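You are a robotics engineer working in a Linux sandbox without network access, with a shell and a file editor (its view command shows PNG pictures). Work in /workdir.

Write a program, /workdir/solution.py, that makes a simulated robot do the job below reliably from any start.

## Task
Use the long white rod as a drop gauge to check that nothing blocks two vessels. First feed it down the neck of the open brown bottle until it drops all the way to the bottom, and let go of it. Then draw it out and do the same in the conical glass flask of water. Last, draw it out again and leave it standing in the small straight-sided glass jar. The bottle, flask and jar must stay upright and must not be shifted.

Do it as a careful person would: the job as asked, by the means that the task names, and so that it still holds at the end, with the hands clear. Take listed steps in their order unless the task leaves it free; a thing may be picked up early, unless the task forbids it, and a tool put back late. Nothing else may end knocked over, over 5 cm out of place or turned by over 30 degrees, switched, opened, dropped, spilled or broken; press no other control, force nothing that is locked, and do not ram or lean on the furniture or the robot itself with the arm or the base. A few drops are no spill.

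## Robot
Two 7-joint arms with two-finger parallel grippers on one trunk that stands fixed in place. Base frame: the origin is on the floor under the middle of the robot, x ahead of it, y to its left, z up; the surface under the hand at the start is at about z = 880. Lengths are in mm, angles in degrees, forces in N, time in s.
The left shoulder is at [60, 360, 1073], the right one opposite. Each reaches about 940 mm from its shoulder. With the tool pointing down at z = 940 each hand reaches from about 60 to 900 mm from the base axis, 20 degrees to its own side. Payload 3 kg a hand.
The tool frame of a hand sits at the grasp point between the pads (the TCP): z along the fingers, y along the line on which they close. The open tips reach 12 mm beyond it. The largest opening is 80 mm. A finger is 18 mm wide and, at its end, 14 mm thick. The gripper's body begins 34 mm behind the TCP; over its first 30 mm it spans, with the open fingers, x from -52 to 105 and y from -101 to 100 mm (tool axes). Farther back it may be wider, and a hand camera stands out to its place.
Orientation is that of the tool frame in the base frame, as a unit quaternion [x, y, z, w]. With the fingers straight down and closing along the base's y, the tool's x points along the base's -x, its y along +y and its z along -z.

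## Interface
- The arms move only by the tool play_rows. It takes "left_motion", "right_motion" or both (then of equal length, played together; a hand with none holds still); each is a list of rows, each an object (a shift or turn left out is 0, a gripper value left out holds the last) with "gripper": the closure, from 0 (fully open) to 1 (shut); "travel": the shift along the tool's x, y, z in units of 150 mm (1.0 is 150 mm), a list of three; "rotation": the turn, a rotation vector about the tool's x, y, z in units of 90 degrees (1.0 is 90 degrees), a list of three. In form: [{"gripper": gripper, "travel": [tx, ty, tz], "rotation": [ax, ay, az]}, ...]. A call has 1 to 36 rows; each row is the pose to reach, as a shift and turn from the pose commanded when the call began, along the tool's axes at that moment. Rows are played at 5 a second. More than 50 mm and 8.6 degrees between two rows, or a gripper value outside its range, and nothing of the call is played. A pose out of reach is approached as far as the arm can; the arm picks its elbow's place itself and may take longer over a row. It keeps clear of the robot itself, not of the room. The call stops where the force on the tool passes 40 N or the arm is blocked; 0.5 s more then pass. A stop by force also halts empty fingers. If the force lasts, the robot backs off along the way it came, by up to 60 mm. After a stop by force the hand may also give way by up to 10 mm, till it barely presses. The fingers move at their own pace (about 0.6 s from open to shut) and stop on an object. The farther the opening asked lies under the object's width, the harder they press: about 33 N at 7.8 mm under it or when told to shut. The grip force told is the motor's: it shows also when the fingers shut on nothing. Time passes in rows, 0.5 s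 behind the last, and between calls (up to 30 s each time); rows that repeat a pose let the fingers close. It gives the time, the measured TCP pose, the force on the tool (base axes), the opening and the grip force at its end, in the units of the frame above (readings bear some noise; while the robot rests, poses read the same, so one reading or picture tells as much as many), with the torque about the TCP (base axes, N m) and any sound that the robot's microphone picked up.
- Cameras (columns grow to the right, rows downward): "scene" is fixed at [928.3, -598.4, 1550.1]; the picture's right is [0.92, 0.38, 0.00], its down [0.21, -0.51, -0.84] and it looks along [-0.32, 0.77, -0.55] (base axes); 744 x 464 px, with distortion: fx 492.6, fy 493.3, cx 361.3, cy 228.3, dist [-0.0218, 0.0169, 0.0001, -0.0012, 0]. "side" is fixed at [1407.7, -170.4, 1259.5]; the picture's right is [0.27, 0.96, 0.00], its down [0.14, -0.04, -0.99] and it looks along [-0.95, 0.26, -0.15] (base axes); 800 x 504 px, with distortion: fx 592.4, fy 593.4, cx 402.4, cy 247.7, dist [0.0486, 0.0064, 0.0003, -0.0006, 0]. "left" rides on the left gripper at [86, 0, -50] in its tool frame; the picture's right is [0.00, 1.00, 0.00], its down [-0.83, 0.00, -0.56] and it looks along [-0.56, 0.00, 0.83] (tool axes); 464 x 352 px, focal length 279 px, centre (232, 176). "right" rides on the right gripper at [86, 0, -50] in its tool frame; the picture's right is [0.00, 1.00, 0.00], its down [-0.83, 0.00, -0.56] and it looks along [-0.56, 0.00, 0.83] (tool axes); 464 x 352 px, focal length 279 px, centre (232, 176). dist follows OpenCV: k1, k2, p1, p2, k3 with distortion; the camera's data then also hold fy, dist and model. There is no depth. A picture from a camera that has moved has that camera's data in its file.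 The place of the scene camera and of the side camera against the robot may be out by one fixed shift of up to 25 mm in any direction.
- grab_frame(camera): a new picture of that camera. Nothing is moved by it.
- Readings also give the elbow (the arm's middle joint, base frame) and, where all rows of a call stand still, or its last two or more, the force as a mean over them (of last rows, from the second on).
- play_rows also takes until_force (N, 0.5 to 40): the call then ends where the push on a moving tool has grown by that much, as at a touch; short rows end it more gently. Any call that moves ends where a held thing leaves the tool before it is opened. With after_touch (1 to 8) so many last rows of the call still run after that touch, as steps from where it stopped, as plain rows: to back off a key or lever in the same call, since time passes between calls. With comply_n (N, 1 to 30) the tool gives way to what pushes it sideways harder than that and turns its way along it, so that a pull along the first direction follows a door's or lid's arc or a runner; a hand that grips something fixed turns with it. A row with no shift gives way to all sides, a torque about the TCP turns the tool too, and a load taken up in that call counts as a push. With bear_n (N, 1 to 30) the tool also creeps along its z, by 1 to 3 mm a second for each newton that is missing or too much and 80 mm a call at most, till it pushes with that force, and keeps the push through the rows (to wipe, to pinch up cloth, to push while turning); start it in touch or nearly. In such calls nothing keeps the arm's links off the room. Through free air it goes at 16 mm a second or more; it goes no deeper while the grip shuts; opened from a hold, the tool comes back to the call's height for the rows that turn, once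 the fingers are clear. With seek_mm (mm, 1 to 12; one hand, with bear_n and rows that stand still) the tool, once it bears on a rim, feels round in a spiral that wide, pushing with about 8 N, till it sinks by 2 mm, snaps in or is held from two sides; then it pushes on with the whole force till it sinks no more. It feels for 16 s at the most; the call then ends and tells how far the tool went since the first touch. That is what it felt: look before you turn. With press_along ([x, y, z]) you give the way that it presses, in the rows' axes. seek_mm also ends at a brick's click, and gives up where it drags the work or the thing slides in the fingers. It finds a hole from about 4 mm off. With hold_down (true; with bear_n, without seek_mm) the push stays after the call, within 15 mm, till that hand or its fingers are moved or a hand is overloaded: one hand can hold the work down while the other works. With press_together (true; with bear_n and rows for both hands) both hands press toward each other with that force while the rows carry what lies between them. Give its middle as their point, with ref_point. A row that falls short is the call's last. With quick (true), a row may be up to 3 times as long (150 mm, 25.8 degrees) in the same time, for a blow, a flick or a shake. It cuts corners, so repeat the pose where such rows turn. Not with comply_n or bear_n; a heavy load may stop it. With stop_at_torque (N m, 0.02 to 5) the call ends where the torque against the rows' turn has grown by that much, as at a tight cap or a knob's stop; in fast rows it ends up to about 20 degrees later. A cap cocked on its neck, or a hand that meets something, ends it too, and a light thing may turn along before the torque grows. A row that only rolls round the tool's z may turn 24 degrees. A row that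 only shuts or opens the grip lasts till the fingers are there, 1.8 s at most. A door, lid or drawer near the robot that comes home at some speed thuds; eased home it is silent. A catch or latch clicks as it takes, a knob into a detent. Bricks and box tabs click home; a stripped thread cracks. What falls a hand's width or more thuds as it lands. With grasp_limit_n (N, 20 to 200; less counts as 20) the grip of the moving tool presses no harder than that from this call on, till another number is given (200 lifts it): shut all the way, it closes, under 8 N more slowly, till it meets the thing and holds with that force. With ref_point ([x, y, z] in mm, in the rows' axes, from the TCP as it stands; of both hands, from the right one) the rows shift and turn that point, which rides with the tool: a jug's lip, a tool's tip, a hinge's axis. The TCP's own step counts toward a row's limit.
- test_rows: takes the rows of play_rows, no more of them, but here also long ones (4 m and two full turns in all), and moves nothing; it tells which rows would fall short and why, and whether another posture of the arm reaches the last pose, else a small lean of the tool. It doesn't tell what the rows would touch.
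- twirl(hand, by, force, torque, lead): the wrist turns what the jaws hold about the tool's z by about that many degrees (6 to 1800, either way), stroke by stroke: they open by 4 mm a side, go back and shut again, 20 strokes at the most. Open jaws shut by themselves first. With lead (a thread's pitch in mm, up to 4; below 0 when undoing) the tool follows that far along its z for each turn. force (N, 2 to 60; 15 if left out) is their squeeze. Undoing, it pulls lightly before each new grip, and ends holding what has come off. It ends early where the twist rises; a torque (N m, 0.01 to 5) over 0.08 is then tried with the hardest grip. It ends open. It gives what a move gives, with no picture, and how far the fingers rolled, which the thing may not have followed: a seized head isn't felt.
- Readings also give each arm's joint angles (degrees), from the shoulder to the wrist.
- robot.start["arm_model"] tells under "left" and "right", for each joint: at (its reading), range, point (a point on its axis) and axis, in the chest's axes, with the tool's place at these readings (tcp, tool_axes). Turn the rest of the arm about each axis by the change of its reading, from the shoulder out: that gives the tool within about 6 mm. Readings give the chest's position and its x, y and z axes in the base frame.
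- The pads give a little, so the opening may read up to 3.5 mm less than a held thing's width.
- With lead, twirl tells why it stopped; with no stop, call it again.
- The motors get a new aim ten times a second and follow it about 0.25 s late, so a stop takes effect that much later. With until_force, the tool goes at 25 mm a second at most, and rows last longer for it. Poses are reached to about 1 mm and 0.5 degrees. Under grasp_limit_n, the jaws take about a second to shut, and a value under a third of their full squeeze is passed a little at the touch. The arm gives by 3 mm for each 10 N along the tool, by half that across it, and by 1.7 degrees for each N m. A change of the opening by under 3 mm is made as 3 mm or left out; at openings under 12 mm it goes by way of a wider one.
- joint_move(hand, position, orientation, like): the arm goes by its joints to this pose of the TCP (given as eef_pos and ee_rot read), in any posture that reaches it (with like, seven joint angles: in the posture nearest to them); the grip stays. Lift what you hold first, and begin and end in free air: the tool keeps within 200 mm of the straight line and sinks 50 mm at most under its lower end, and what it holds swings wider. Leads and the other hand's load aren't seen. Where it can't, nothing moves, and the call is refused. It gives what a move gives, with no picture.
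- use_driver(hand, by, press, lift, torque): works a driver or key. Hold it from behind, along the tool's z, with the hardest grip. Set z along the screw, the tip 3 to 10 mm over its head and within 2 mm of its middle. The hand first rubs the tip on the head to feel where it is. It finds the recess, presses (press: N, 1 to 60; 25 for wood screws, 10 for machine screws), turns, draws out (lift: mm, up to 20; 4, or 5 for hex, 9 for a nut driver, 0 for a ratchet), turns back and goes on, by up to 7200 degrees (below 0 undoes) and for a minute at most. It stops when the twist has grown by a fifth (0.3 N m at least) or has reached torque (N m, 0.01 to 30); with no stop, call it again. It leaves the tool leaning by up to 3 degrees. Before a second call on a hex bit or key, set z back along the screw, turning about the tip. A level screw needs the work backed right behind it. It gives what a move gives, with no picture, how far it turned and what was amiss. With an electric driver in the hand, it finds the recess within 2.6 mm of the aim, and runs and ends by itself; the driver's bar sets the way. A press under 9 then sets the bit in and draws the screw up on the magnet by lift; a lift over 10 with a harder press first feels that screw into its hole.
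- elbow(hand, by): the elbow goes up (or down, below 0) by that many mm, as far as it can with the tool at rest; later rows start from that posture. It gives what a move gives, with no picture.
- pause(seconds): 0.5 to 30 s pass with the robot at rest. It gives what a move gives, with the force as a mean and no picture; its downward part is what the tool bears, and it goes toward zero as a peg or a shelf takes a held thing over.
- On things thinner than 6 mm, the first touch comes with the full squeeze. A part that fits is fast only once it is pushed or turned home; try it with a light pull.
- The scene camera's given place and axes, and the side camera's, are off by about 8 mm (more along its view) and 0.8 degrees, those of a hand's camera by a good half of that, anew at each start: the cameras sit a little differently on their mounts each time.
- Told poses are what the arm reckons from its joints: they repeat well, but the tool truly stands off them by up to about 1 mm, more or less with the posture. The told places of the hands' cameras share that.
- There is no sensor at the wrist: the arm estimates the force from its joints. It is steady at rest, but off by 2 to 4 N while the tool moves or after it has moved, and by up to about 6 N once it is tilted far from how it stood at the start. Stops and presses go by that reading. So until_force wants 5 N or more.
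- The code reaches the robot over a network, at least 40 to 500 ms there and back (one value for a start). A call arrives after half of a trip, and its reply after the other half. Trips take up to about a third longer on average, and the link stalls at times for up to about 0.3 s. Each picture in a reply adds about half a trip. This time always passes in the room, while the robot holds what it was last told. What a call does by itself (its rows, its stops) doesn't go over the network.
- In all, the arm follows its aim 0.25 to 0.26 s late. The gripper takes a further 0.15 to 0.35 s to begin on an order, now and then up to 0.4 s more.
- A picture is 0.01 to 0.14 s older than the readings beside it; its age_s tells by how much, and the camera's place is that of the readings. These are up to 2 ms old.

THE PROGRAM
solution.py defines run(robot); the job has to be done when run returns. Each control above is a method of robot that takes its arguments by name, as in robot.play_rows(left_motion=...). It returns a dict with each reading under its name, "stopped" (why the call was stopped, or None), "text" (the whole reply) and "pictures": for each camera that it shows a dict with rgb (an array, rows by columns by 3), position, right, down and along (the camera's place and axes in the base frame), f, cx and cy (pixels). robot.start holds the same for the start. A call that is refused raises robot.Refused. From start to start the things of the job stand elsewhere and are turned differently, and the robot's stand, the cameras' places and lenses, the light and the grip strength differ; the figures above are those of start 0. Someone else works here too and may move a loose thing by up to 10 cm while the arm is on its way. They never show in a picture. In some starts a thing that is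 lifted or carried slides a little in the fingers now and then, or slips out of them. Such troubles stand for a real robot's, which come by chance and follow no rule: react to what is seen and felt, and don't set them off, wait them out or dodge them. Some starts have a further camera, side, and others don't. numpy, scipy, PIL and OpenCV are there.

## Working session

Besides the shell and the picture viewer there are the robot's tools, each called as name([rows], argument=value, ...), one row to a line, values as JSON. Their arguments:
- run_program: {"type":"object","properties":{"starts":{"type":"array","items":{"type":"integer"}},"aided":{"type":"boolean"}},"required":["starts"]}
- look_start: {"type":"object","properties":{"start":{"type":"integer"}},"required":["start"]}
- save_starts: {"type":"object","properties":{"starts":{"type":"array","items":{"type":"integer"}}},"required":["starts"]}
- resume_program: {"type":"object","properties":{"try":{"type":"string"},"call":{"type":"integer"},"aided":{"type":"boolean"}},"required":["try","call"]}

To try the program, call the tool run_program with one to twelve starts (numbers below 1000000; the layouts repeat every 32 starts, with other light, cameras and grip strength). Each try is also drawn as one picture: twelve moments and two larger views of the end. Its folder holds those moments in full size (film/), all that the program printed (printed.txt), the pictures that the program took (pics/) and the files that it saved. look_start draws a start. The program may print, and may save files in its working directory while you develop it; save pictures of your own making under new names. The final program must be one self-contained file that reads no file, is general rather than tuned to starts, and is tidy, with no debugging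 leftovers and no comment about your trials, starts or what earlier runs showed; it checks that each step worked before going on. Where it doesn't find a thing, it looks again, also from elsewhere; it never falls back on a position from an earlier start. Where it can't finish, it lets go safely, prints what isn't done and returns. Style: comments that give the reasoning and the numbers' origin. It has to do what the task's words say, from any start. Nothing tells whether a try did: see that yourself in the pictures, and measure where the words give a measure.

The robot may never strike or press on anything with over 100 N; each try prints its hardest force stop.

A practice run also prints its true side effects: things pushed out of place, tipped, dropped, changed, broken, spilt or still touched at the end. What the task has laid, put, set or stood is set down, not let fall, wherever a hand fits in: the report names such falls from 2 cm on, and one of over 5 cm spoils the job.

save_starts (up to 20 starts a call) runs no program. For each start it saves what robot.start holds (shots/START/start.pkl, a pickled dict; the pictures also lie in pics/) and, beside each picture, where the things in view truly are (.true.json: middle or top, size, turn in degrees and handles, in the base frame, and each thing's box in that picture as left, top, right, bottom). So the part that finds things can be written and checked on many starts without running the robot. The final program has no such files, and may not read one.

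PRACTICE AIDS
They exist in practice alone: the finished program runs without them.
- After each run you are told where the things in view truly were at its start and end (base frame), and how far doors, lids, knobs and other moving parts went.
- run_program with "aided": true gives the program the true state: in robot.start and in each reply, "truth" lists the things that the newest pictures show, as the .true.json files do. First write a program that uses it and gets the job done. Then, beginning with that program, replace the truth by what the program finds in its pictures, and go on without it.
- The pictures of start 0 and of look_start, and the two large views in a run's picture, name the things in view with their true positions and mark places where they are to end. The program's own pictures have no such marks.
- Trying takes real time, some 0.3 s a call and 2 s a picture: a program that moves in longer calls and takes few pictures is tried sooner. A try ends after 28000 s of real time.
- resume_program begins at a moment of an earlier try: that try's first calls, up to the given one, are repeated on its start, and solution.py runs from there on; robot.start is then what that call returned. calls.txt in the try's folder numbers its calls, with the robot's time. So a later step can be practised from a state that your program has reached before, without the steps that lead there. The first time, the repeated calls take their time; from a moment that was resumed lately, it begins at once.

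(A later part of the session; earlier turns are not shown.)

```bash
cd /workdir/dev; cat p3_motion.py p4_look.py
```

```text
# ------------------------------------------------------------------ moving without touching

class Cell:
    """The two arms, what is known to stand round them, and moves that keep clear of it."""

    def __init__(self, robot):
        self.robot = robot
        self.arms = [Arm(name, robot.start) for name in ("left", "right")]
        self.vessels = make_vessels()
        self.holder = None   # the arm that has the rod
        self.held = None     # then the rod's (top, tip) in that arm's tool frame
        self.resting = None  # else its (top, tip) in the base frame, if known
        self.lost_at = None  # else where it was last
        self.setbacks = 0
        self.random = np.random.default_rng(0)

    def other(self, arm):
        return self.arms[arm is self.arms[0]]

    def free_arms(self):
        return [arm for arm in self.arms if arm is not self.holder]

    def placed(self):
        return [vessel for vessel in self.vessels if vessel.foot is not None]

    def call(self, control, **arguments):
        reply = getattr(self.robot, control)(**arguments)
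        for arm in self.arms:
            if arm.name + "_eef_pos" in reply:
                arm.read(reply)
        return reply

    def carried(self):
        """The held rod's ends in the base frame."""
        return self.holder.pos + self.held @ self.holder.rot.T

    def rod_missing(self):
        return self.holder is None and self.resting is None

    def lose_rod(self, why):
        """Give up the rod's place as known, and return the trouble to raise."""
        self.lost_at = (self.carried() if self.holder else self.resting).mean(0)
        self.holder = self.resting = None
        return Trouble(why)

    def body(self, arm, q=None, with_rod=True):
        held = self.held if with_rod and arm is self.holder else None
        return arm.balls(arm.q[None] if q is None else q, arm.opening, held)

    def vessel_gap(self, centres, radii):
        """Least gap of each set of balls to the vessels, taken as stacks of discs that are as
        wide as the vessel is at their lower faces."""
        gap = np.full(len(centres), np.inf)
        for vessel in self.placed():
            levels = np.linspace(4, vessel.height, 8)
            widths = np.interp(levels[:-1], *vessel.profile.T) + 2
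            offset = centres - vessel.foot
            aside = np.maximum(0, norm(offset[..., :2])[..., None] - widths)
            above = np.maximum(0, offset[..., 2:] - levels[1:])
            gap = np.minimum(gap, (np.hypot(aside, above).min(2) - radii).min(1))
        return gap

    def sag_gap(self, arm, q, held):
        """Least gap to the vessels of a rod that has slid to its very end in the fingers, as it
        points or swung down half or all of the way. No reading would tell of that."""
        pos, rot = arm.tool(q)
        rays = unit((rot @ axis_of(held))[:, None] - np.outer((0, 1, 20), Z))
        points = pos[:, None, None] + rays[:, :, None] * np.linspace(60, ROD_LENGTH - GRIP_BELOW_TOP + SLIDE - 7, 7)[:, None]
        return self.vessel_gap(points.reshape(len(q), -1, 3), 7)

    def gap(self, arm, q, opening=None, rod=True, partner=True):
        """Least gap of each posture to all that is known. `rod` and `partner` tell whether the
        rod and the other arm, as they are now, count."""
        held = self.held if rod and arm is self.holder else None
        centres, radii = arm.balls(q, arm.opening if opening is None else opening, held)
        over_bench = centres[..., 2] - radii - BENCH
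        # The links stay 100 mm up, over such clutter as boxes. The fingers may reach the bench,
        # but not while a vessel may stand anywhere.
        over_bench[:, :arm.links_end] -= 100
        if all(vessel.sure for vessel in self.vessels):
            over_bench[:, len(arm.ball_radius):] = np.inf
        else:
            over_bench[:, arm.links_end:] -= TALLEST
        # The mast between the shoulders, with its head, is 70 mm in radius.
        gaps = [over_bench.min(1), self.vessel_gap(centres, radii), (norm(centres[..., :2]) - radii).min(1) - 70]
        if partner:
            gaps.append(ball_gap(centres, radii, *self.body(self.other(arm), None, rod)) - 10)
        if held is not None:
            gaps.append(self.sag_gap(arm, q, held))
        if rod and self.resting is not None:
            gaps.append(ball_gap(centres, radii, along(self.resting, np.linspace(3, ROD_LENGTH - 3, 14))[None], 7))
        if self.rod_missing():
            # It may stand in any of the vessels, leaning to any side.
            gaps += [ball_gap(centres, radii, v.at(ROD_LENGTH - 30)[None, None], 2.5 * v.bore) for v in self.placed()]
        return np.min(gaps, 0)

    def rate(self, arm, pos, rot, first=None, least=5.0, **what):
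        """Postures and costs of N paths of tool poses; a path with gaps under `least` is out."""
        q, cost = arm.follow(pos, rot, first)
        live = np.flatnonzero(np.isfinite(cost))
        if len(live):
            gap = self.gap(arm, q[live].reshape(-1, 7), **what).reshape(len(live), -1).min(1)
            cost[live] += np.where(gap < least, np.inf, 3 * np.maximum(0, 1 - (gap - least) / 25) ** 2)
        return q, cost

    # ---- far moves, by the joints

    def leg_gap(self, arm, start, end):
        """How far straight joint moves stay inside their margin: 25 mm, less next to their
        ends, which may well be close to something."""
        share = np.linspace(0, 1, 2 + int(min(40, np.abs(end - start).max() / 3)))
        q = start[:, None] + share[:, None] * (end - start)[:, None]
        gap = self.gap(arm, q.reshape(-1, 7)).reshape(q.shape[:2])
        tcp = arm.tool(q.reshape(-1, 7))[0].reshape(q.shape[:2] + (3,))
        margin = np.minimum(25, np.minimum(gap[:, :1] + 0.15 * norm(tcp - tcp[:, :1]),
                                           gap[:, -1:] + 0.15 * norm(tcp - tcp[:, -1:])) - 3)
        return (gap - margin).min(1)

    def route(self, arm, goal):
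        """Postures that lead to `goal`: itself if the straight way is clear, else first one or
        two of many drawn near that way, higher up or closer in. Empty if there is no way."""
        if self.leg_gap(arm, arm.q[None], goal[None])[0] >= 0:
            return [goal]
        share = self.random.choice([0.0, 0.5, 1.0], 60)[:, None]
        near = arm.q + share * (goal - arm.q)
        pos, rot = arm.tool(near)
        pos = pos + self.random.uniform((-90, -90, 10), (90, 90, 200), pos.shape)
        pos -= self.random.uniform(0, 0.3, (len(pos), 1)) * (pos - arm.shoulder) * (1, 1, 0)
        via, reached = arm.solve(pos, rot, near, 20)
        via = np.vstack([via[reached], self.rest_postures(arm)])
        via = via[self.gap(arm, via) > 25]
        if not len(via):
            return []
        start, end = np.broadcast_to(arm.q, via.shape), np.broadcast_to(goal, via.shape)
        out, back = via[self.leg_gap(arm, start, via) >= 0], via[self.leg_gap(arm, via, end) >= 0]
        pairs = sorted(itertools.product(out, back), key=lambda p: norm(np.diff([arm.q, *p, goal], axis=0)).sum()
                       + 30 * (p[0] != p[1]).any())
        for a, b in pairs[:40]:
            if (a == b).all():
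                return [a, goal]
            if self.leg_gap(arm, a[None], b[None])[0] >= 0:
                return [a, b, goal]
        return []

    def travel(self, arm, goal):
        """Bring the arm to a posture, and tell whether there was a clear way."""
        route = self.route(arm, goal)
        for end in route:
            self.swing(arm, arm.q, end)
        return bool(route)

    def swing(self, arm, start, end):
        """A straight move of the joints. It is halved until hand and rod keep well within what
        joint_move allows (200 mm off the straight line, 50 mm under its lower end), so that it
        goes the way that was checked. What the robot declines is halved too, and at last done
        by rows."""
        share = np.linspace(0, 1, 9)[:, None]
        q = start + share * (end - start)
        pos, rot = arm.tool(q)
        ends = self.body(arm, q)[0][:, len(arm.ball_radius):]
        off_line = norm(ends - ends[0] - share[:, None] * (ends[-1] - ends[0])).max()
        dip = (ends[[0, -1], :, 2].min(0) - ends[..., 2].min(0)).max()
        small = np.abs(end - start).max() < 10
        if small or (off_line < 130 and dip < 30):
            try:
                reply = self.call("joint_move", hand=arm.name, position=pos[-1].tolist(), like=end.tolist(),
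                                  orientation=Rotation.from_matrix(rot[-1]).as_quat().tolist())
                self.check(arm, reply)
                return
            except self.robot.Refused:
                if small:
                    self.glide(arm, pos[4::4], rot[4::4], 70)
                    return
        self.swing(arm, start, q[4])
        self.swing(arm, q[4], end)

    def travel_best(self, arm, q, cost):
        """Go to the start of the cheapest path that passes the other arm and can be reached, and
        tell which it is. After setbacks chance has a say, so that the same thing is not tried
        over and over."""
        partner = self.body(self.other(arm), with_rod=False)
        order = np.argsort(cost + self.random.uniform(0, min(self.setbacks, 4), len(cost)))
        free = (i for i in order if np.isfinite(cost[i])
                and ball_gap(*self.body(arm, q[i], with_rod=False), *partner).min() > 10)
        for index in itertools.islice(free, 6):
            if self.travel(arm, q[index, 0]):
                return index
        raise Trouble(f"the {arm.name} arm finds no clear way")

    def travel_alone(self, arm, q, cost):
        """As travel_best, for paths that were rated without the other arm: that makes room first."""
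        self.park(self.other(arm), q[cost.argmin()])
        return self.travel_best(arm, q, cost)

    @staticmethod
    def rest_postures(arm):
        """Drawn in with the hand pointing forward and down, half a metre over the bench or
        higher, and turned more or less outward."""
        return np.array([(turn * arm.outward * arm.axes[0, 2], lean, 0, elbow, 0, wrist, 0)
                         for lean, elbow, wrist in ((-45, 125, 80), (-35, 85, 100)) for turn in (20.0, 45.0, -5.0)])

    def park(self, arm, busy=()):
        """Draw an arm in, and tell whether there was a way. It takes the first rest posture that
        leaves 150 mm to the other arm, now and in its postures `busy`, or else the roomiest."""
        other, postures = self.other(arm), self.rest_postures(arm)
        room = np.min([ball_gap(*self.body(arm, postures), *self.body(other, q[None])) for q in (other.q, *busy)], 0)
        for q in postures[np.argsort(-np.minimum(room, 150), kind="stable")]:
            if np.abs(arm.q - q).max() < 8 or (self.gap(arm, q[None])[0] > 25 and self.travel(arm, q)):
                return True
        return False

    # ---- near moves, in straight lines

    def check(self, arm, reply):
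        """Raise if a move was cut short or has lost the rod."""
        if arm is self.holder and arm.opening < ROD_RADIUS:
            raise self.lose_rod("the rod slipped out of the fingers")
        if reply["stopped"]:
            raise Trouble(f"the {arm.name} arm was stopped: {reply['stopped']}")

    def glide(self, arm, pos, rot, speed, touch=False):
        """Move the tool through poses at `speed` mm/s. With `touch` the move ends at a contact,
        and tells whether there was one."""
        pos = np.vstack([arm.pos, np.reshape(pos, (-1, 3))])
        rot = Rotation.from_matrix(np.vstack([arm.rot[None], np.reshape(rot, (-1, 3, 3))]))
        poses = []
        for k in range(1, len(pos)):
            turn = (rot[k - 1].inv() * rot[k]).as_rotvec()
            # Five rows a second; a turn counts by the way that the rod's far end goes.
            steps = int(np.ceil(max(norm(pos[k] - pos[k - 1]), ROD_LENGTH * norm(turn), 0.01) * 5 / speed))
            poses += [(pos[k - 1] + s * (pos[k] - pos[k - 1]), rot[k - 1] * Rotation.from_rotvec(s * turn))
                      for s in np.arange(1, steps + 1) / steps]
        for first in range(0, len(poses), 36):
            back = Rotation.from_matrix(arm.rot).inv()
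            rows = [{"travel": (back.apply(p - arm.pos) / 150).tolist(),
                     "rotation": ((back * r).as_rotvec(degrees=True) / 90).tolist()}
                    for p, r in poses[first:first + 36]]
            reply = self.call("play_rows", **{arm.name + "_motion": rows}, **({"until_force": TOUCH} if touch else {}))
            if touch and reply["stopped"] and not (arm is self.holder and arm.opening < ROD_RADIUS):
                return True
            self.check(arm, reply)
        return False

    def shift(self, arm, offset, speed, touch=False):
        return self.glide(arm, arm.pos + offset, arm.rot, speed, touch)

    def jaws(self, arm, opening):
        """Open or shut; the repeated rows give the fingers their second to get there."""
        self.call("play_rows", **{arm.name + "_motion": [{"gripper": 1 - opening / WIDE_OPEN}] * 5})


def ball_gap(centres, radii, others, other_radii):
    """Least gap between two sets of balls, for each posture."""
    square = dot(centres, centres)[:, :, None] + dot(others, others)[:, None] - 2 * centres @ others.transpose(0, 2, 1)
    return (np.sqrt(np.maximum(square, 0)) - radii[:, None] - other_radii).min((1, 2))


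# ------------------------------------------------------------------ finding and checking

class Lookout(Cell):
    """Finding things with the hands' cameras, and checking that they are still there."""

    # Radius and azimuth of the spots that each hand looks at, in the rounds of the survey.
    ROUNDS = (((750, 48), (750, 20), (750, -8), (480, -5), (480, 40)),
              ((900, 55), (900, 30), (900, 5), (600, 60), (600, 20), (600, -20)))
    # The things of one job stand together, within an arm's length of each other. Beyond that
    # lies the rest of the room, which the hands should keep out of.
    SPREAD = 750.0
    # Least scores of real things in close pictures: about half of what they usually reach.
    VESSEL_SEEN = 0.16
    ROD_SEEN = 0.3

    def __init__(self, robot):
        super().__init__(robot)
        self.calibrated = False

    def snap(self, arm):
        return Shot(arm, self.call("grab_frame", camera=arm.name)["pictures"][arm.name], self.other(arm))

    def look(self, arms, points, distance, wish, busy=None):
        """Bring one of the arms to a free view of the points, and take a picture. `wish` gives
        the cost of looking along an azimuth and down by an elevation. `busy` holds postures
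        that the other arm is going to pass through."""
        target = (points.min(0) + points.max(0)) / 2
        azimuth, elevation, far, roll = grid(np.arange(0, 360, 15.0), (22.0, 34, 46, 60, 75),
                                             (1.0, 1.25, 1.6, 2.1, 2.8), (0.0, -50, 50))
        sight, right = heading(azimuth, -elevation), heading(azimuth + 90)
        eye = target - (distance * far)[:, None] * sight
        axes = frame(sight, turned(np.stack([np.cross(sight, right), right], -1), heading(roll)[:, :2]))

        def hidden(centres, radii):
            rays, balls = points - eye[:, None], centres - eye[:, None]
            reach = rays @ balls.transpose(0, 2, 1)
            share = np.clip(reach / dot(rays, rays)[..., None], 0, 1)
            square = dot(balls, balls)[:, None] - 2 * share * reach + share ** 2 * dot(rays, rays)[..., None]
            return (square < radii ** 2).any(2).mean(1)

        view_cost = wish(azimuth, elevation) + 2.5 * (far - 1) + np.abs(roll) / 150
        for vessel in self.placed():
            if norm((vessel.foot - target)[:2]) > 50:
                view_cost += (3 if vessel.clear else 6) * hidden(vessel.at(np.array([35.0, 70, 110])), 45)
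        plans = []
        for arm in arms:
            rot = axes @ arm.camera_axes.T
            pos = eye - rot @ arm.camera_at
            centres, radii = self.body(self.other(arm), busy, with_rod=False)
            cost = view_cost + 8 * hidden(centres[:, :-4].reshape(-1, 3), np.tile(radii[:-4], len(centres)))
            # The fingers stay over the vessels, and the wrist within the arm's length.
            cost[(pos[:, 2] < BENCH + TALLEST + 40) | (norm(pos - 207 * rot[:, :, 2] - arm.shoulder) > 800)] = np.inf
            few = np.argsort(cost)[:250]
            q, strain = self.rate(arm, pos[few, None], rot[few, None], least=25, opening=WIDE_OPEN)
            room = ball_gap(*arm.balls(q[:, 0], WIDE_OPEN), centres.reshape(1, -1, 3), np.tile(radii, len(centres)))
            plans.append((np.where(room > 25, cost[few] + strain + norm(q[:, 0] - arm.q) / 200, np.inf), q, arm))
        cost, q, arm = min(plans, key=lambda plan: plan[0].min())
        self.travel_best(arm, q, cost)
        if arm.opening < WIDE_OPEN - 5:
            self.jaws(arm, WIDE_OPEN)
        return self.snap(arm)

    def look_twice(self, points, distance):
        """Two pictures from well above, so that the bench is the background, and from two sides."""
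        first = self.look(self.free_arms(), points, distance, lambda az, el: ((el - 48) / 15) ** 2)
        before = azimuth_of(points.mean(0) - first.eye)
        return [first, self.look(self.free_arms(), points, distance,
                                 lambda az, el: ((el - 48) / 15) ** 2 + 6 * heading(az - before)[:, 0] ** 2)]

    def watch(self, arm, vessel, path):
        """Put the other hand's camera beside a hand that is about to work over a vessel. The rod
        can only turn in the plane of the pads, so the view should be square to that."""
        jaw = arm.rot[:, 1]
        return self.look([self.other(arm)], vessel.at(np.array([0, 0.5, 1, 1.4, 2]) * vessel.height), 360,
                         lambda az, el: 6 * (1 - (heading(az) @ jaw) ** 2) + ((el - 36) / 14) ** 2, path)

    # ---- checks

    def recheck(self, vessel, shot):
        """Make sure that the vessel stands where it did, to within 5 pixels. The little that it
        seems off to the side is taken over: the rod, seen in the same picture, is off alike."""
        feet = vessel.foot + disc(20, 1)
        scores = vessel.likeness([shot], feet, 0.7)
        foot = summit(feet, scores)
        if scores.max() < self.VESSEL_SEEN or norm(shot.project(foot)[0] - shot.project(vessel.foot)[0]) > 5:
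            vessel.sure = False
            raise Trouble(f"the {vessel.name} is not seen in its place")
        across = unit(np.cross(Z, foot - shot.eye))
        vessel.foot = vessel.foot + across * ((foot - vessel.foot) @ across)

    def see_held(self, side, length=ROD_LENGTH):
        """Measure the rod in the fingers, on so much of its length, and tell whether it was seen."""
        held, score = fit_held(side, self.snap(self.holder), self.held, (0, length))
        if score > self.ROD_SEEN:
            self.held = held
        return score > self.ROD_SEEN

    def see_standing(self, vessel, shots):
        """Measure the rod in a vessel, and tell whether it was seen there."""
        rod, score = fit_standing(shots, vessel, self.resting)
        if score > self.ROD_SEEN:
            self.resting = rod
        return score > self.ROD_SEEN

    # ---- searches

    def among(self, places, vessel=None, least=0):
        """Which places are near enough to the other vessels, and at least so far from them."""
        spans = [norm((places - other.foot)[..., :2]) for other in self.placed() if other is not vessel]
        return np.all([np.ones(places.shape[:-1], bool)] + [(least <= s) & (s < self.SPREAD) for s in spans], 0)

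    def locate(self, vessel):
        """Look closely for a vessel, as far round its place as anyone may have moved it. Returns
        the pictures that settled it; if there are none, its place is unknown."""
        # The best of so many places can reach 0.25 in mere clutter, so a score under that is
        # only believed after searches that brought nothing better.
        least = max(self.VESSEL_SEEN, 0.27 - 0.04 * self.setbacks)
        for _ in range(2):
            shots, guess = self.look_twice(vessel.at(np.array([0, 0.5, 1]) * vessel.height), 320), vessel.foot
            feet = guess + disc(130, 2)
            scores = np.where(self.among(feet, vessel, 60), vessel.likeness(shots, feet, 2), -1)
            feet = np.vstack([feet[i] + disc(5, 0.5) for i in leaders(feet, scores, -1, 12)])
            scores = vessel.likeness(shots, feet, 0.5)
            if scores.max() < self.VESSEL_SEEN:
                break
            vessel.foot = summit(feet, scores)
            if norm(vessel.foot - guess) < 30 and scores.max() > least:
                vessel.sure = True
                return shots
        vessel.foot, vessel.sure = None, False
        return []

    def find_vessel(self, vessel, shots):
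        """Search the survey's pictures for a vessel, and look closely at the likeliest places."""
        pitch = 5 if vessel.clear else 8
        feet = disc(1150, pitch) + BENCH * Z
        feet = feet[(feet[:, 0] > 100) & self.among(feet, vessel, 60)]
        scores, least = (vessel.likeness(shots, feet, pitch), 0.05) if vessel.clear else (vessel.darkness(shots, feet), 0.35)
        for best in leaders(feet, scores, least):
            vessel.foot = feet[best]
            if not self.calibrated:
                calibrate(self.arms, vessel, shots)
            close = self.locate(vessel)
            if close:
                if not self.calibrated:
                    calibrate(self.arms, vessel, shots + close)
                self.calibrated = True
                return

    def find_lying(self, shots, centre, half):
        """Search pictures for the lying rod, and look closely at the likeliest places."""
        for guess in lying_rods(shots, centre, half):
            if self.rod_missing() and self.among(guess.mean(0)):
                close = self.look_twice(along(guess, (0, 100, 200)), 330)
                for rod in lying_rods(close, guess.mean(0) - ROD_RADIUS * Z, 240)[:1]:
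                    rod, score = fit_lying(close, rod)
                    if score > self.ROD_SEEN:
                        self.resting = rod

    def find_standing(self, vessels):
        for vessel in vessels:
            if self.rod_missing():
                close = self.locate(vessel)
                if close:
                    self.see_standing(vessel, close)

    def missing(self):
        return [v.name for v in self.vessels if not v.sure] + ["rod"] * self.rod_missing()

    def find_missing(self):
        """Look for whatever is not known: first where it was, then all over the bench."""
        if self.rod_missing() and self.lost_at is not None:
            self.find_standing([v for v in self.placed() if norm((v.foot - self.lost_at)[:2]) < 80])
        for vessel in self.placed():
            if self.calibrated and not vessel.sure:
                self.locate(vessel)
        if self.rod_missing() and self.lost_at is not None:
            centre = self.lost_at * (1, 1, 0) + BENCH * Z
            self.find_lying(self.look_twice(centre + disc(150, 150), 500), centre, 360)
        shots = []
        for spots in self.ROUNDS:
            if not self.missing():
                return
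            for (radius, azimuth), arm in itertools.product(spots, self.free_arms()):
                outward = heading(arm.outward * azimuth)
                if self.among(radius * outward):
                    # Looking outward keeps the hand between the robot and the bench.
                    shots.append(self.look([arm], radius * outward + BENCH * Z + disc(200, 200), 560,
                                           lambda az, el: ((el - 55) / 15) ** 2 + 2 - 2 * heading(az) @ outward))
            # The bottle comes first: the faint glass can only be matched with calibrated cameras.
            for vessel in self.vessels:
                if not vessel.sure and (self.calibrated or not vessel.clear):
                    self.find_vessel(vessel, shots)
            if self.rod_missing() and self.calibrated:
                self.find_lying(shots, 300 * X + BENCH * Z, 950)
                self.find_standing(self.placed() if self.lost_at is not None else [])
        if self.missing():
            raise Trouble("not found: " + ", ".join(self.missing()))
```

```bash
cd /workdir/dev; cat p5_job.py; cat dev_tail.py; cat mkset.py
```

```text
# ------------------------------------------------------------------------------- the job

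class Job(Lookout):
    """Picking up, passing over, feeding in and drawing out."""

    # Setbacks to put up with at each vessel.
    PATIENCE = 12

    def __init__(self, robot):
        super().__init__(robot)
        self.home = None    # where the rod was picked up: bench that is known to be free
        self.fed_to = None  # the vessel on whose bottom the rod was let go

    def container(self):
        """The vessel in which the rod stands, if it does."""
        if self.resting is not None and self.resting[0, 2] > BENCH + ROD_LENGTH / 2:
            return min(self.vessels, key=lambda v: norm(v.foot - self.resting[1]))
        return None

    def grip(self, arm, rod):
        """Shut the fingers on the rod, whose ends are `rod`."""
        self.jaws(arm, 0)
        # The pads give by up to 3.5 mm.
        if not ROD_RADIUS < arm.opening < 2 * ROD_RADIUS + 3:
            self.jaws(arm, AJAR)
            why = "the fingers did not close on the rod"
            raise Trouble(why) if self.holder else self.lose_rod(why)
        held = (rod - arm.pos) @ arm.rot * (1, 0, 1)
        self.holder, self.held = arm, held[np.argsort(norm(held))]
        self.resting = self.fed_to = None

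    def let_go(self, arm):
        self.jaws(arm, AJAR)
        self.shift(arm, -BACK_OFF * arm.rot[:, 2], 50)

    # ---- off the bench

    def pick_poses(self, spot, way, tilt):
        """Tool poses high over, near over and on the lying rod. The finger's lower corner,
        9 mm off its middle, ends level with the rod's underside."""
        axis = axis_of(self.resting)
        cos, sin, _ = heading(tilt).T[..., None]
        rot = frame(sin * axis - cos * Z, np.cross(Z, axis) * way[:, None])
        low = (along(self.resting, spot) - rot[:, :, 2] * (FINGER_TIP - ROD_RADIUS)
               + (9 * np.abs(sin) - ROD_RADIUS * (1 - cos)) * Z)
        return low[:, None] + np.outer((TALLEST + 40, 70, 0), Z), np.repeat(rot[:, None], 3, 1)

    def pick_up(self, goal):
        """Pinch the lying rod off the bench, best with the hand that will not feed it."""
        spot, way, tilt = grid((15.0, 30, 50, 70, 100, 130, 150, 170, 185), (-1, 1), (0.0, -15, 15, -30, 30, -42, 42))
        feeding = {arm: self.best_slant(arm, goal)[0] for arm in self.arms}
        plans = []
        for arm in self.arms:
            q, cost = self.rate(arm, *self.pick_poses(spot, way, tilt), opening=AJAR, rod=False, partner=False)
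            # Nearer the middle the rod pries less at the pads, nearer an end it is easier to pass on.
            cost += np.abs(tilt) / 8 + ((np.abs(spot - ROD_LENGTH / 2) - 45) / 40) ** 2
            plans.append((cost + min(feeding[self.other(arm)], feeding[arm] + 3), q, arm))
        cost, q, arm = min(plans, key=lambda plan: plan[0].min())
        self.jaws(arm, AJAR)
        best = [self.travel_alone(arm, q, cost)]
        pos, rot = (p[0] for p in self.pick_poses(spot[best], way[best], tilt[best]))
        if self.glide(arm, pos[1], rot[1], 25, touch=True):
            for vessel in self.vessels:
                vessel.sure = False
            raise Trouble("the hand met something high over the rod")
        rod, score = fit_lying([self.snap(arm)], self.resting)
        if score < self.ROD_SEEN:
            raise self.lose_rod("the rod is no longer where it lay")
        self.resting = rod
        pos, rot = (p[0] for p in self.pick_poses(spot[best], way[best], tilt[best]))
        # The tips pass the rod's middle by only 4 mm, so the bench is found by touch.
        if self.glide(arm, pos[2] + 7 * Z, rot[2], 25, touch=True):
            raise self.lose_rod("the hand met something on its way down to the rod")
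        if not self.shift(arm, -14 * Z, 5, touch=True):
            raise self.lose_rod("the fingers did not find the bench")
        self.shift(arm, 1.5 * Z, 5)
        self.grip(arm, rod)
        if self.home is None:
            self.home = rod
        self.shift(arm, pos[0] - pos[2], 70)

    # ---- from hand to hand

    def grip_suits(self, vessel):
        """Whether the holder can feed the rod as it has it now: by its end, well between the
        pads, at a slant, and with no much better offer from the other hand."""
        axis = axis_of(self.held)
        if not (15 < np.degrees(np.arctan2(axis[0], axis[2])) < 72 and -self.held[0] @ axis < GRIP_BELOW_TOP + 8
                and norm(np.cross(self.held[0], axis)) < 7):
            return False
        own = self.feed_paths(self.holder, self.held, vessel)[1].min()
        return own < self.best_slant(self.other(self.holder), vessel)[0] + 5

    def meeting(self, giver, taker, grip):
        """Draw places and ways for the hands to meet. Returns for each the giver's and the
        taker's postures, the line on which the taker's jaws close, and the cost."""
        count = 600
        # The places lie between the things, so that there is bench under them.
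        corners = np.vstack([self.home] + [vessel.foot for vessel in self.vessels])
        middle = self.random.dirichlet(np.ones(len(corners)) / 2, count) @ corners
        middle[:, 2] = BENCH + self.random.uniform(190, 380, count)
        axis = heading(azimuth_of(taker.shoulder - giver.shoulder) + self.random.uniform(-50, 50, count),
                       self.random.uniform(-25, 25, count))

        def best_roll(arm, held, way):
            """Of three rolls round the rod the best: postures short of the rod and on it."""
            jaw = unit(np.cross(axis, self.random.normal(size=(3, count, 3)))).reshape(-1, 3)
            pos, rot = hold_pose(held, np.tile(middle + way * ROD_LENGTH / 2, (3, 1)), np.tile(way, (3, 1)), jaw)
            q, cost = self.rate(arm, np.stack([pos - BACK_OFF * rot[..., 2], pos], 1), np.stack([rot, rot], 1),
                                opening=AJAR, rod=False, partner=False)
            cost[self.sag_gap(arm, q[:, 1], held) < 10] = np.inf
            pick = cost.reshape(3, count).argmin(0) * count + np.arange(count)
            return q[pick], cost[pick], jaw[pick]

        q_give, give_cost, _ = best_roll(giver, self.held, axis)
        q_take, take_cost, jaw = best_roll(taker, grip, -axis)
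        apart = np.min([ball_gap(*giver.balls(q_give[:, i], AJAR), *taker.balls(q_take[:, k], AJAR))
                        for i, k in ((1, 0), (1, 1), (0, 1))], 0)
        cost = give_cost + take_cost + np.where(apart < 20, np.inf, np.maximum(0, 1 - apart / 70))
        return q_give[:, 1:], q_take[:, 0], jaw, cost + (middle[:, 2] - BENCH) / 100

    def pass_over(self, goal):
        """Give the rod to the other hand, which takes the free end with a grip fit for `goal`."""
        giver, taker = self.holder, self.other(self.holder)
        grip = slanted_grip(self.best_slant(taker, goal)[1])
        q_give, q_take, jaw, cost = self.meeting(giver, taker, grip)
        best = self.travel_alone(giver, q_give, cost)
        side = self.look([taker], along(self.carried(), (0, 70, 135, 200)), 270,
                         lambda az, el: 5 * (1 - (heading(az, -el) @ giver.rot[:, 1]) ** 2) + ((el - 50) / 25) ** 2)
        if not self.see_held(side):
            raise Trouble("the held rod is not seen")
        self.held = (slide([side], self.carried(), 60) - giver.pos) @ giver.rot
        top, tip = self.carried()
        pos, rot = hold_pose(grip, top, unit(top - tip), jaw[best])
        pos, rot = np.array([pos - BACK_OFF * rot[:, 2], pos]), np.array([rot, rot])
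        q, cost = self.rate(taker, pos[None], rot[None], q_take[best], least=0, opening=AJAR, rod=False)
        if not np.isfinite(cost[0]):
            self.held = self.held[np.argsort(norm(self.held))]
            raise Trouble("the rod has moved in the fingers")
        self.jaws(taker, AJAR)
        self.travel_best(taker, q, cost)
        if self.glide(taker, pos, rot, 25, touch=True):
            raise Trouble("the hands met on the way to the rod")
        self.grip(taker, self.carried())
        self.let_go(giver)

    # ---- into a vessel

    @staticmethod
    def approaches(arm, vessel, tilts):
        """Directions in which a hand may point at a vessel, leans of the rod toward the hand
        (as sideways run for 1 mm of height), and costs. A lean gains reach, but it narrows the
        neck, and a leaning rod that comes loose swings upright."""
        off, tilt = grid(np.arange(-90.0, 91.0, 15.0), tilts)
        azimuth = azimuth_of(vessel.foot - arm.shoulder) + off
        return azimuth, -heading(azimuth) * np.tan(np.radians(tilt))[:, None], 0.4 * (off / 60) ** 2 + 0.25 * tilt

    @staticmethod
    def stroke(vessel, middle, lean_high, lean_low):
        """Tips and axes of the rod from over the mouth down to the bottom, its axis always
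        through the point `middle` in the neck."""
        share = np.linspace(0, 1, 5)[:, None]
        height = vessel.height + HOVER + share * (vessel.floor - vessel.height - HOVER)
        up = lean_high[:, None] + share * (lean_low - lean_high)[:, None] + Z
        return middle[..., None, :] + (height - vessel.neck) * up, -unit(up)

    @staticmethod
    def leaning_axis(vessel, tip, azimuth):
        """Axis of a rod that stands on `tip` and leans toward the hand to within 3.5 mm of the
        rim, so that it has next to no way to fall, and falls to a known side."""
        return unit(tip - vessel.at(vessel.height) + (vessel.bore - ROD_RADIUS - 3.5) * heading(azimuth))

    def feed_poses(self, held, vessel, azimuth, lean):
        """Tool poses down the stroke, with the rod leant, and with the hand drawn back."""
        # In a wide vessel the rod goes down off the middle, so that it leans by 9 degrees only:
        # at 15 its tip is apt to skid on the glass.
        aside = max(0, vessel.bore - ROD_RADIUS - (vessel.height - vessel.floor) * np.tan(np.radians(9)))
        tip, axis = self.stroke(vessel, vessel.at(vessel.neck) - aside * heading(azimuth), lean, lean)
        last = self.leaning_axis(vessel, tip[:, -1], azimuth)[:, None]
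        pos, rot = hold_pose(held, tip[:, [0, 1, 2, 3, 4, 4, 4]], np.hstack([axis, last, last]),
                             heading(azimuth + 90)[:, None])
        pos[:, -1] -= BACK_OFF * rot[:, -1, :, 2]
        return pos, rot

    def feed_paths(self, arm, held, vessel):
        """Ways to feed the rod in: postures, costs, directions and leans."""
        azimuth, lean, cost = self.approaches(arm, vessel, (0.0, 4.0, 8.0, 11.0))
        q, strain = self.rate(arm, *self.feed_poses(held, vessel, azimuth, lean), opening=AJAR, rod=False, partner=False)
        # The other hand has to watch from the side, which is easier if it comes from there.
        across = heading(azimuth - azimuth_of(vessel.foot - self.other(arm).shoulder))[:, 0]
        return q, cost + strain + across ** 2, azimuth, lean

    def best_slant(self, arm, vessel):
        """The least cost at which an arm can feed a vessel, and the slant for it."""
        return min((self.feed_paths(arm, slanted_grip(s), vessel)[1].min() + abs(s - 42) / 60, s) for s in SLANTS)

    def feed(self, vessel):
        """Feed the held rod down to the vessel's bottom and let go of it."""
        arm = self.holder
        q, cost, azimuth, lean = self.feed_paths(arm, self.held, vessel)
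        best = [self.travel_alone(arm, q, cost)]
        azimuth, lean = azimuth[best], lean[best]
        side = self.watch(arm, vessel, q[best[0], ::2])
        for _ in range(4):
            self.recheck(vessel, side)
            if not self.see_held(side):
                raise Trouble("the held rod is not seen")
            pos, rot = (p[0] for p in self.feed_poses(self.held, vessel, azimuth, lean))
            # The part of the rod that will pass the neck may be off its line by a third of the room there.
            off = along(self.carried(), (70, ROD_LENGTH)) - along(pos[0] + self.held @ rot[0].T, (70, ROD_LENGTH))
            if norm(off[:, :2]).max() < min(5, (vessel.bore - ROD_RADIUS) / 3):
                break
            if not np.isfinite(self.rate(arm, pos[None], rot[None], arm.q, least=0, opening=AJAR, rod=False)[1][0]):
                raise Trouble("the rod has turned in the fingers")
            self.glide(arm, pos[0], rot[0], 40)
            side = self.snap(side.arm)
        else:
            raise Trouble(f"the rod does not come to rest over the {vessel.name}")
        # Briskly as far as a rod that has slid is still off the bottom, then gently, and on by
        # 20 mm: the grip may sit 10 mm lower than it seems, and the arm gives.
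        down = unit(pos[4] - pos[0])
        if self.glide(arm, [pos[0], pos[4] - (SLIDE + 6) * down], rot[:2], 25, touch=True):
            vessel.sure = False
            raise Trouble(f"the rod met something above the bottom of the {vessel.name}")
        if not self.glide(arm, pos[4] + 20 * down, rot[4], 8, touch=True):
            raise Trouble(f"the rod did not reach the bottom of the {vessel.name}")
        # The tip is on the bottom now, which tells how far the rod has slid.
        self.held = self.held + axis_of(self.held) * dot(vessel.at(vessel.floor) - self.carried()[1], down)
        self.shift(arm, -1.5 * down, 5)
        tip = self.carried()[1]
        self.glide(arm, *hold_pose(self.held, tip, self.leaning_axis(vessel, tip, azimuth[0]), heading(azimuth[0] + 90)), 20)
        self.resting, self.holder, self.fed_to = self.carried(), None, vessel
        self.let_go(arm)
        if not self.see_standing(vessel, [self.snap(side.arm), self.snap(arm)]):
            raise self.lose_rod(f"the rod is not seen in the {vessel.name}")

    # ---- out of a vessel

    def draw_poses(self, rod, held, vessel, azimuth, lean):
        """Tool poses short of the standing rod, on it, with it clear of the bottom and the rim,
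        and up the stroke."""
        middle = vessel.at(vessel.neck)
        centred = np.broadcast_to((middle - rod[1]) * (1, 1, 0) / (vessel.neck - vessel.floor), lean.shape)
        tip, axis = (p[:, [4, 4, 4, 3, 2, 1, 0]] for p in self.stroke(vessel, middle, lean, centred))
        tip[:, :2], axis[:, :2] = rod[1], axis_of(rod)
        tip[:, 2] += 4 * Z
        jaw = heading(azimuth + 90)[:, None]
        pos, rot = hold_pose(held, tip, axis, jaw)
        # Aimed 3 mm inward, about its error, the jaws take the rod off the rim and not against it.
        pos[:, :2] += jaw * dot(jaw, 3 * unit((middle - rod[0]) * (1, 1, 0)))[..., None]
        pos[:, 0] -= BACK_OFF * rot[:, 0, :, 2]
        return pos, rot

    def draw_out(self, vessel, goal):
        """Take the rod out of `vessel`, if possible with a grip that also serves for `goal`."""
        onward = {(arm, slant): self.feed_paths(arm, slanted_grip(slant), goal)[1].min()
                  for arm in self.arms for slant in SLANTS}
        passed_on = min(onward.values()) + 4
        plans = []
        for arm, slant in onward:
            azimuth, lean, cost = self.approaches(arm, vessel, (0.0, 4.0, 8.0, 11.0))
            q, strain = self.rate(arm, *self.draw_poses(self.resting, slanted_grip(slant), vessel, azimuth, lean),
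                                  opening=AJAR, rod=False, partner=False)
            across = heading(azimuth - azimuth_of(vessel.foot - self.other(arm).shoulder))[:, 0]
            plans.append((cost + strain + across ** 2 + min(onward[arm, slant], passed_on), q, arm, slant, azimuth, lean))
        cost, q, arm, slant, azimuth, lean = min(plans, key=lambda plan: plan[0].min())
        self.jaws(arm, AJAR)
        best = [self.travel_alone(arm, q, cost)]
        side, own = self.watch(arm, vessel, q[best[0], ::2]), self.snap(arm)
        if not self.see_standing(vessel, [side, own]):
            vessel.sure = False
            raise self.lose_rod(f"the rod is not seen in the {vessel.name}")
        self.recheck(vessel, side)
        rod = self.resting
        pos, rot = (p[0] for p in self.draw_poses(rod, slanted_grip(slant), vessel, azimuth[best], lean[best]))
        if self.glide(arm, pos[:2], rot[:2], 25, touch=True):
            vessel.sure = False
            raise self.lose_rod("the hand met something on its way to the rod")
        self.grip(arm, rod)
        self.glide(arm, pos[2], rot[2], 15)
        self.glide(arm, pos[3:5], rot[3:5], 40)
        # With two thirds of the rod out, its angle can be checked before the tip comes to the neck.
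        self.see_held(self.snap(side.arm), 2 / 3 * ROD_LENGTH)
        pos, rot = (p[0] for p in self.draw_poses(rod, self.held, vessel, azimuth[best], lean[best]))
        self.glide(arm, pos[4:], rot[4:], 40)

    # ---- the whole, and what to do when it goes wrong

    def gauge(self, vessel):
        """From whatever state things are in, have the rod let go on the vessel's bottom."""
        self.find_missing()
        if self.fed_to is vessel is self.container():
            return
        if self.container():
            self.draw_out(self.container(), vessel)
        elif self.holder is None:
            self.pick_up(vessel)
        # A second pass brings it back to the first hand.
        for _ in range(2):
            if not self.grip_suits(vessel):
                self.pass_over(vessel)
        self.feed(vessel)

    def back_off(self):
        """Draw the hands out of close quarters the way they came, and the free ones away. Tells
        whether they got away."""
        for arm in self.free_arms():
            if self.gap(arm, arm.q[None])[0] < 20 or arm.pos[2] < BENCH + BACK_OFF:
                self.let_go(arm)
        if self.holder:
            up = -axis_of(self.carried())
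            rise = BENCH + TALLEST + HOVER - self.carried()[1, 2]
            if rise > 5:
                self.shift(self.holder, rise * (up / up[2] if up[2] > 0.8 else Z), 40)
        return all([self.park(arm) for arm in self.free_arms()])

    def lay_down(self):
        """Lay the held rod back where it came from: tip first, so that it is felt to arrive, and
        as flat as the arm can hold it there."""
        arm = self.holder
        for vessel in self.vessels:
            vessel.sure = True  # those that were not found do not stand on that spot
        azimuth, way, slope = grid(np.arange(0, 360, 15.0), (-90, 90), (5, 12, 20))
        tip = (self.home.mean(0) + heading(azimuth) * ROD_LENGTH / 2)[:, None] + np.outer((TALLEST + 60, 100, 30), Z)
        pos, rot = hold_pose(self.held, tip, heading(azimuth, -slope)[:, None], heading(azimuth + way)[:, None])
        q, cost = self.rate(arm, pos, np.repeat(rot, 3, 1))
        best = self.travel_best(arm, q, cost + slope)
        if self.glide(arm, pos[best, 2], rot[best, 0], 25, touch=True) or not self.shift(arm, -40 * Z, 8, touch=True):
            raise Trouble("the bench is not free")
        self.resting, self.holder = self.carried(), None
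        self.let_go(arm)

    def attempt(self, step, *arguments):
        """Try a step until it works or patience runs out, and tell whether it worked."""
        for count in range(self.PATIENCE):
            self.setbacks = count
            try:
                if count:
                    self.back_off()
                step(*arguments)
                return True
            except (Trouble, self.robot.Refused) as trouble:
                print(f"Setback: {trouble}.")
        return False

    def finish(self):
        """Leave the hands empty and clear of everything."""
        if self.holder:
            self.back_off()
            self.lay_down()
        if not self.back_off():
            raise Trouble("an arm cannot get out of the way")


def run(robot):
    job = Job(robot)
    for index, vessel in enumerate(job.vessels):
        if not job.attempt(job.gauge, vessel):
            print("Not done: the rod has not been stood in the " + ", the ".join(v.name for v in job.vessels[index:]) + ".")
            break
        print(f"The rod went down to the bottom of the {vessel.name} and stands there.")
    if not job.attempt(job.finish):
        print("Not done: the hands are not clear" + (", and the rod is still held." if job.holder else "."))


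_run = run


def run(robot):
    import sys, traceback
    sys.path.insert(0, '/workdir/dev')
    import rec as _rec, importlib
    importlib.reload(_rec)
    r = _rec.Rec(robot)
    r.hook(globals())
    try:
        _run(r)
    except Exception:
        print(traceback.format_exc()[-900:])
    r.save()
"""Collect standing cases (with and without the rod) into one small file."""
from lib import *
import sys
out=[]
def pack(s): return dict(h=s.arm.name,cam=s.arm.camera_error.copy(),pos=s.pos,rot=s.rot,opening=s.opening,told_eye=s.told_eye,told_axes=s.told_axes,focal=s.focal,centre=s.centre,rgb=s.rgb,view_depth=s.view_depth.astype(np.float16),n=s.n,run=s.run,tag=s.tag,state=s.state,truth=s.truth,feet=s.feet)
for p in sys.argv[1:]:
    for d in runs(p):
        try: arms,shots=load(d)
        except Exception as e: print(d,e); continue
        pickle.dump([pack(s) for s in shots],open('/workdir/dev/sets/'+os.path.basename(d)+'.pkl','wb'))
```

```bash
cd /workdir/dev; cp -r /workdir/dev/p1_base.py /workdir/dev/p2_sight.py /workdir/dev/p3_motion.py /workdir/dev/p4_look.py /workdir/dev/p5_job.py /tmp/ ; cat lib.py; cat rec.py; ls; ls sets | head -50; ls ../runs
```

```text
import sys,pickle,glob,os,time,types,copy,numpy as np,cv2
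sys.path[:0]=['/workdir','/workdir/dev']
from mont import mont
S=types.ModuleType('S')
for p in('p1_base','p2_sight'): exec(compile(open(f'/workdir/dev/{p}.py').read(),p,'exec'),S.__dict__)
np.set_printoptions(precision=2,suppress=True,linewidth=170)
Z=S.Z; unit=S.unit; norm=S.norm
NAMES=("lab bottle","conical flask","rod jar")
def load(d):
    D=pickle.load(open(d+'/log.pkl','rb')); st=D['start']; log=[e for e in D['log'] if e['rep'] is not None]
    arms={h:S.Arm(h,st) for h in('left','right')}
    for h in arms: arms[h].camera_error=log[-1]['state']['cam'][h]
    T0=dict(log[min(40,len(log)-1)]['truth']); T0.update({t['name']:t for t in st.get('truth',[])})
    shots=[]
    for n,e in enumerate(D['log']):
        if e['name']=='grab_frame':
            for h,(p,r,q,o) in e['state']['arms'].items(): arms[h].pos,arms[h].rot,arms[h].q,arms[h].opening=p,r,q,o
            h=e['kw']['camera']; pic=e['rep']['pictures'][h]
            s=S.Shot(arms[h],pic,arms['left' if h=='right' else 'right']); s.tag=e['where']; s.truth={**T0,**e['truth']}; s.state=e['state']; s.rgb=pic['rgb']; s.n=n+1; s.run=os.path.basename(d)
            s.feet=[np.array(s.truth[k]['centre'][:2]+[880.]) for k in NAMES] if all(k in s.truth for k in NAMES) else None; shots.append(s)
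    return arms,shots
def runs(p): return sorted(glob.glob(f'/workdir/runs/{p}_*'),key=lambda d:(d.split('_')[0],int(d.split('start')[1])))
def save(ims,cols,labels=None,f='/tmp/m.png'): cv2.imwrite(f,mont(ims,cols,labels)[:,:,::-1])
def ov(s,rods,k=2):
    im=cv2.resize(s.rgb,None,fx=k,fy=k,interpolation=cv2.INTER_CUBIC)
    for r,c in zip(rods,[(255,0,0),(0,255,0)]):
        uv=(s.project(S.along(r,np.linspace(0,200,6)))[0]+.5)*k
        for p in uv: cv2.circle(im,p.astype(int).tolist(),3,c,1)
    return im
def crop(s,im,p,w=440,h=500):
    k=im.shape[1]/464; uv=s.project(p)[0]*k; x0=int(np.clip(uv[0]-w/2,0,im.shape[1]-w)); y0=int(np.clip(uv[1]-h/2,0,im.shape[0]-h)); return im[y0:y0+h,x0:x0+w]
def fast(run):
    out=[]
    for p in pickle.load(open(f'/workdir/dev/sets/{run}.pkl','rb')):
        s=S.Shot.__new__(S.Shot); s.__dict__.update(p); s.arm=types.SimpleNamespace(name=p['h'],camera_error=p['cam']); s.view_depth=p['view_depth'].astype(np.float32)
        g=p['rgb'].mean(2).astype(np.float32); s.grey=cv2.GaussianBlur(g,(0,0),0.7); s.fields={}; out.append(s)
    return out
def allruns(): return sorted(os.path.basename(f)[:-4] for f in glob.glob('/workdir/dev/sets/*.pkl'))
def standing_cases():
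    for r in allruns():
        sh=fast(r)
        for a,b in zip(sh,sh[1:]):
            if b.n==a.n+1 and ((a.tag=='snap<feed' and b.tag=='snap<feed') or (a.tag.startswith('snap<look<watch<draw_out') and b.tag=='snap<draw_out')):
                V=S.make_vessels(); t=b.truth['white stirring rod']
                i=np.argmin([norm(f[:2]-t['centre'][:2]) for f in b.feet]); v=V[i]; v.foot=a.state['feet'][i]
                yield a,b,v,t
def err(rod,t):
    c=np.array(t['centre'])-rod.mean(0); a=S.axis_of(rod); al=c@a
    return norm(c-al*a),np.degrees(np.arccos(abs(a[2])))-min(t['tilt'],180-t['tilt'])
import pickle,numpy as np,traceback,time
class Rec:
    """Records all calls of a try."""
    def __init__(s,robot):
        s.r=robot; s.start=robot.start; s.Refused=robot.Refused; s.log=[]; s.tag=''; s.truth={}; s.job=None
        s.note(robot.start); s.f=open('trace.txt','w'); s.clock=0
    def note(s,rep):
        s.moved=''
        for t in rep.get('truth',[]) or []:
            o=s.truth.get(t['name'])
            if o is not None:
                d=np.array(t['centre'])-o['centre']
                rod='stirring' in t['name']
                if np.linalg.norm(d)>2.5 and not(rod and (s.job is None or s.job.holder is not None or o['centre'][2]>900)):
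                    s.moved+=f" MOVED {t['name']} {o['centre']}->{t['centre']}"; print(len(s.log)+1,s.moved)
            s.truth[t['name']]=t
    def __getattr__(s,name):
        def call(**kw):
            import sys
            fr=sys._getframe(1); names=[]
            while fr:
                names.append(fr.f_code.co_name); fr=fr.f_back
            where='<'.join(n for n in names[1:8] if n not in('call','run','_run','attempt','gauge','travel','travel_best','<module>'))
            try: rep=getattr(s.r,name)(**kw)
            except s.r.Refused as e:
                s.f.write(f'{len(s.log)+1} {name} {where} REFUSED {e}\n'); s.f.flush(); s.log.append(dict(name=name,kw=kw,rep=None,where=where)); raise
            s.note(rep); j=s.job
            s.clock=rep.get('clock',s.clock)
            e=dict(name=name,kw=kw,rep=rep,tag=s.tag,where=where,truth=dict(s.truth))
            if j is not None:
                e['state']=dict(holder=j.holder and j.holder.name,held=None if j.held is None else j.held.copy(),resting=None if j.resting is None else j.resting.copy(),feet=[None if v.foot is None else v.foot.copy() for v in j.vessels],arms={a.name:(a.pos.copy(),a.rot.copy(),a.q.copy(),a.opening) for a in j.arms},cam={a.name:a.camera_error.copy() for a in j.arms})
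            s.log.append(e)
            h=kw.get('hand') or kw.get('camera') or ('left' if 'left_motion' in kw else 'right')
            line=f"{len(s.log)} {s.clock} {name} {h} {where} {rep.get('stopped') or ''}"
            if h+'_eef_pos' in rep: line+=f" p={rep[h+'_eef_pos']} F={rep[h+'_force']} o={rep[h+'_opening']} g={rep[h+'_gripper_force']} q={[round(a) for a in rep[h+'_joint angles']]}"
            for k in rep:
                if 'sound' in k or 'hear' in k: line+=f' {k}={rep[k]}'
            t=[t for t in rep.get('truth',[]) if 'stirring' in t['name']]
            if t:
                t=t[0]; line+=f" ROD {t['centre']} {t['yaw']} {t['tilt']}"
                if j is not None and j.holder is not None and j.holder.name+'_eef_pos' in rep:
                    from scipy.spatial.transform import Rotation as R
                    n=j.holder.name; inhand=(np.array(t['centre'])-rep[n+'_eef_pos'])@R.from_quat(rep[n+'_ee_rot']).as_matrix()
                    line+=f" inhand_err={(inhand-j.held.mean(0)).round(1)}"
            s.f.write(line+s.moved+'\n'); s.f.flush()
            return rep
        return call
    def hook(s,G):
        import sys
        np.set_printoptions(precision=2,suppress=True,linewidth=200)
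        init=G['Job'].__init__
        def new(j,robot): init(j,robot); s.job=j
        G['Job'].__init__=new
        s.fits=[]; s.t0=time.process_time()
        def rodnote(kind,rod,q):
            t=s.truth.get('white stirring rod'); line=f'   FIT {kind} q={q:.2f}'
            if t:
                c=np.array(t['centre'])-rod.mean(0); a=rod[1]-rod[0]; a=a/np.linalg.norm(a); al=c@a
                line+=f" lat={np.linalg.norm(c-al*a):.1f} along={al:.1f} dtilt={np.degrees(np.arccos(abs(a[2])))-min(t['tilt'],180-t['tilt']):.1f}"
            s.f.write(line+'\n')
        def wrap(name,after):
            fn=G[name]
            def g(*a,**k):
                r=fn(*a,**k); after(r,*a); return r
            G[name]=g
        wrap('fit_lying',lambda r,*a:rodnote('lying',*r))
        wrap('fit_standing',lambda r,*a:rodnote('standing_'+a[1].name,*r))
        wrap('fit_held',lambda r,side,own,h,span:rodnote('held_'+sys._getframe(3).f_code.co_name,own.pos+r[0]@own.rot.T,r[1]))
        N=dict(bottle="lab bottle",flask="conical flask",jar="rod jar")
        like=G['Vessel'].likeness
        def likeness(v,shots,feet,pitch):
            sc=like(v,shots,feet,pitch); t=s.truth.get(N[v.name]); line=f'   LIKE {v.name} {sys._getframe(1).f_code.co_name} p={pitch} q={sc.max():.2f}'
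            if t: line+=f" err={(feet[sc.argmax()]-t['centre'])[:2]}"
            s.f.write(line+'\n'); return sc
        G['Vessel'].likeness=likeness
        def pr(*a):
            print(len(s.log),*a); s.f.write('   PRINT '+' '.join(map(str,a))+'\n')
        G['print']=pr
    def save(s):
        s.f.write(f'   CPU {time.process_time()-s.t0:.0f}\n'); s.f.flush()
        pickle.dump(dict(start=s.start,log=s.log),open('log.pkl','wb'))
__pycache__
a.py
audit.py
build.sh
cal.py
clutter.py
dev_tail.py
fake.py
final.py
lib.py
mkset.py
old
p1_base.py
p2_sight.py
p3_motion.py
p4_look.py
p4_stub.py
p5_job.py
rec.py
sets
stats.py
tr.sh
008_start0.pkl
008_start12.pkl
008_start18.pkl
008_start5.pkl
009_start10.pkl
009_start11.pkl
009_start13.pkl
009_start14.pkl
009_start16.pkl
009_start17.pkl
013_start13.pkl
013_start33.pkl
013_start34.pkl
013_start35.pkl
013_start36.pkl
013_start38.pkl
013_start39.pkl
013_start40.pkl
014_start13.pkl
014_start36.pkl
014_start38.pkl
014_start50.pkl
017_start15.pkl
017_start19.pkl
017_start20.pkl
017_start21.pkl
017_start22.pkl
017_start23.pkl
017_start24.pkl
017_start25.pkl
017_start50.pkl
017_start9.pkl
018_start58.pkl
018_start59.pkl
018_start60.pkl
018_start61.pkl
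018_start62.pkl
018_start63.pkl
018_start64.pkl
018_start65.pkl
018_start66.pkl
018_start67.pkl
018_start68.pkl
018_start69.pkl
003_start0
004_start0
004_start18
004_start25
004_start7
005_start26
005_start4
006_start0
006_start25
006_start7
007_start0
007_start1
007_start12
007_start15
007_start18
007_start2
007_start24
007_start3
007_start5
007_start6
007_start8
007_start9
008_start0
008_start12
008_start18
008_start5
009_start10
009_start11
009_start13
009_start14
009_start16
009_start17
010_start13
011_start13
012_start13
013_start13
013_start33
013_start34
013_start35
013_start36
013_start38
013_start39
013_start40
014_start13
014_start36
014_start38
014_start50
015_start50
016_start50
017_start15
017_start19
017_start20
017_start21
017_start22
017_start23
017_start24
017_start25
017_start50
017_start9
018_start58
018_start59
018_start60
018_start61
018_start62
018_start63
018_start64
018_start65
018_start66
018_start67
018_start68
018_start69
019_start58
019_start60
019_start61
019_start70
019_start71
019_start72
019_start73
019_start74
019_start75
019_start76
019_start78
019_start79
```

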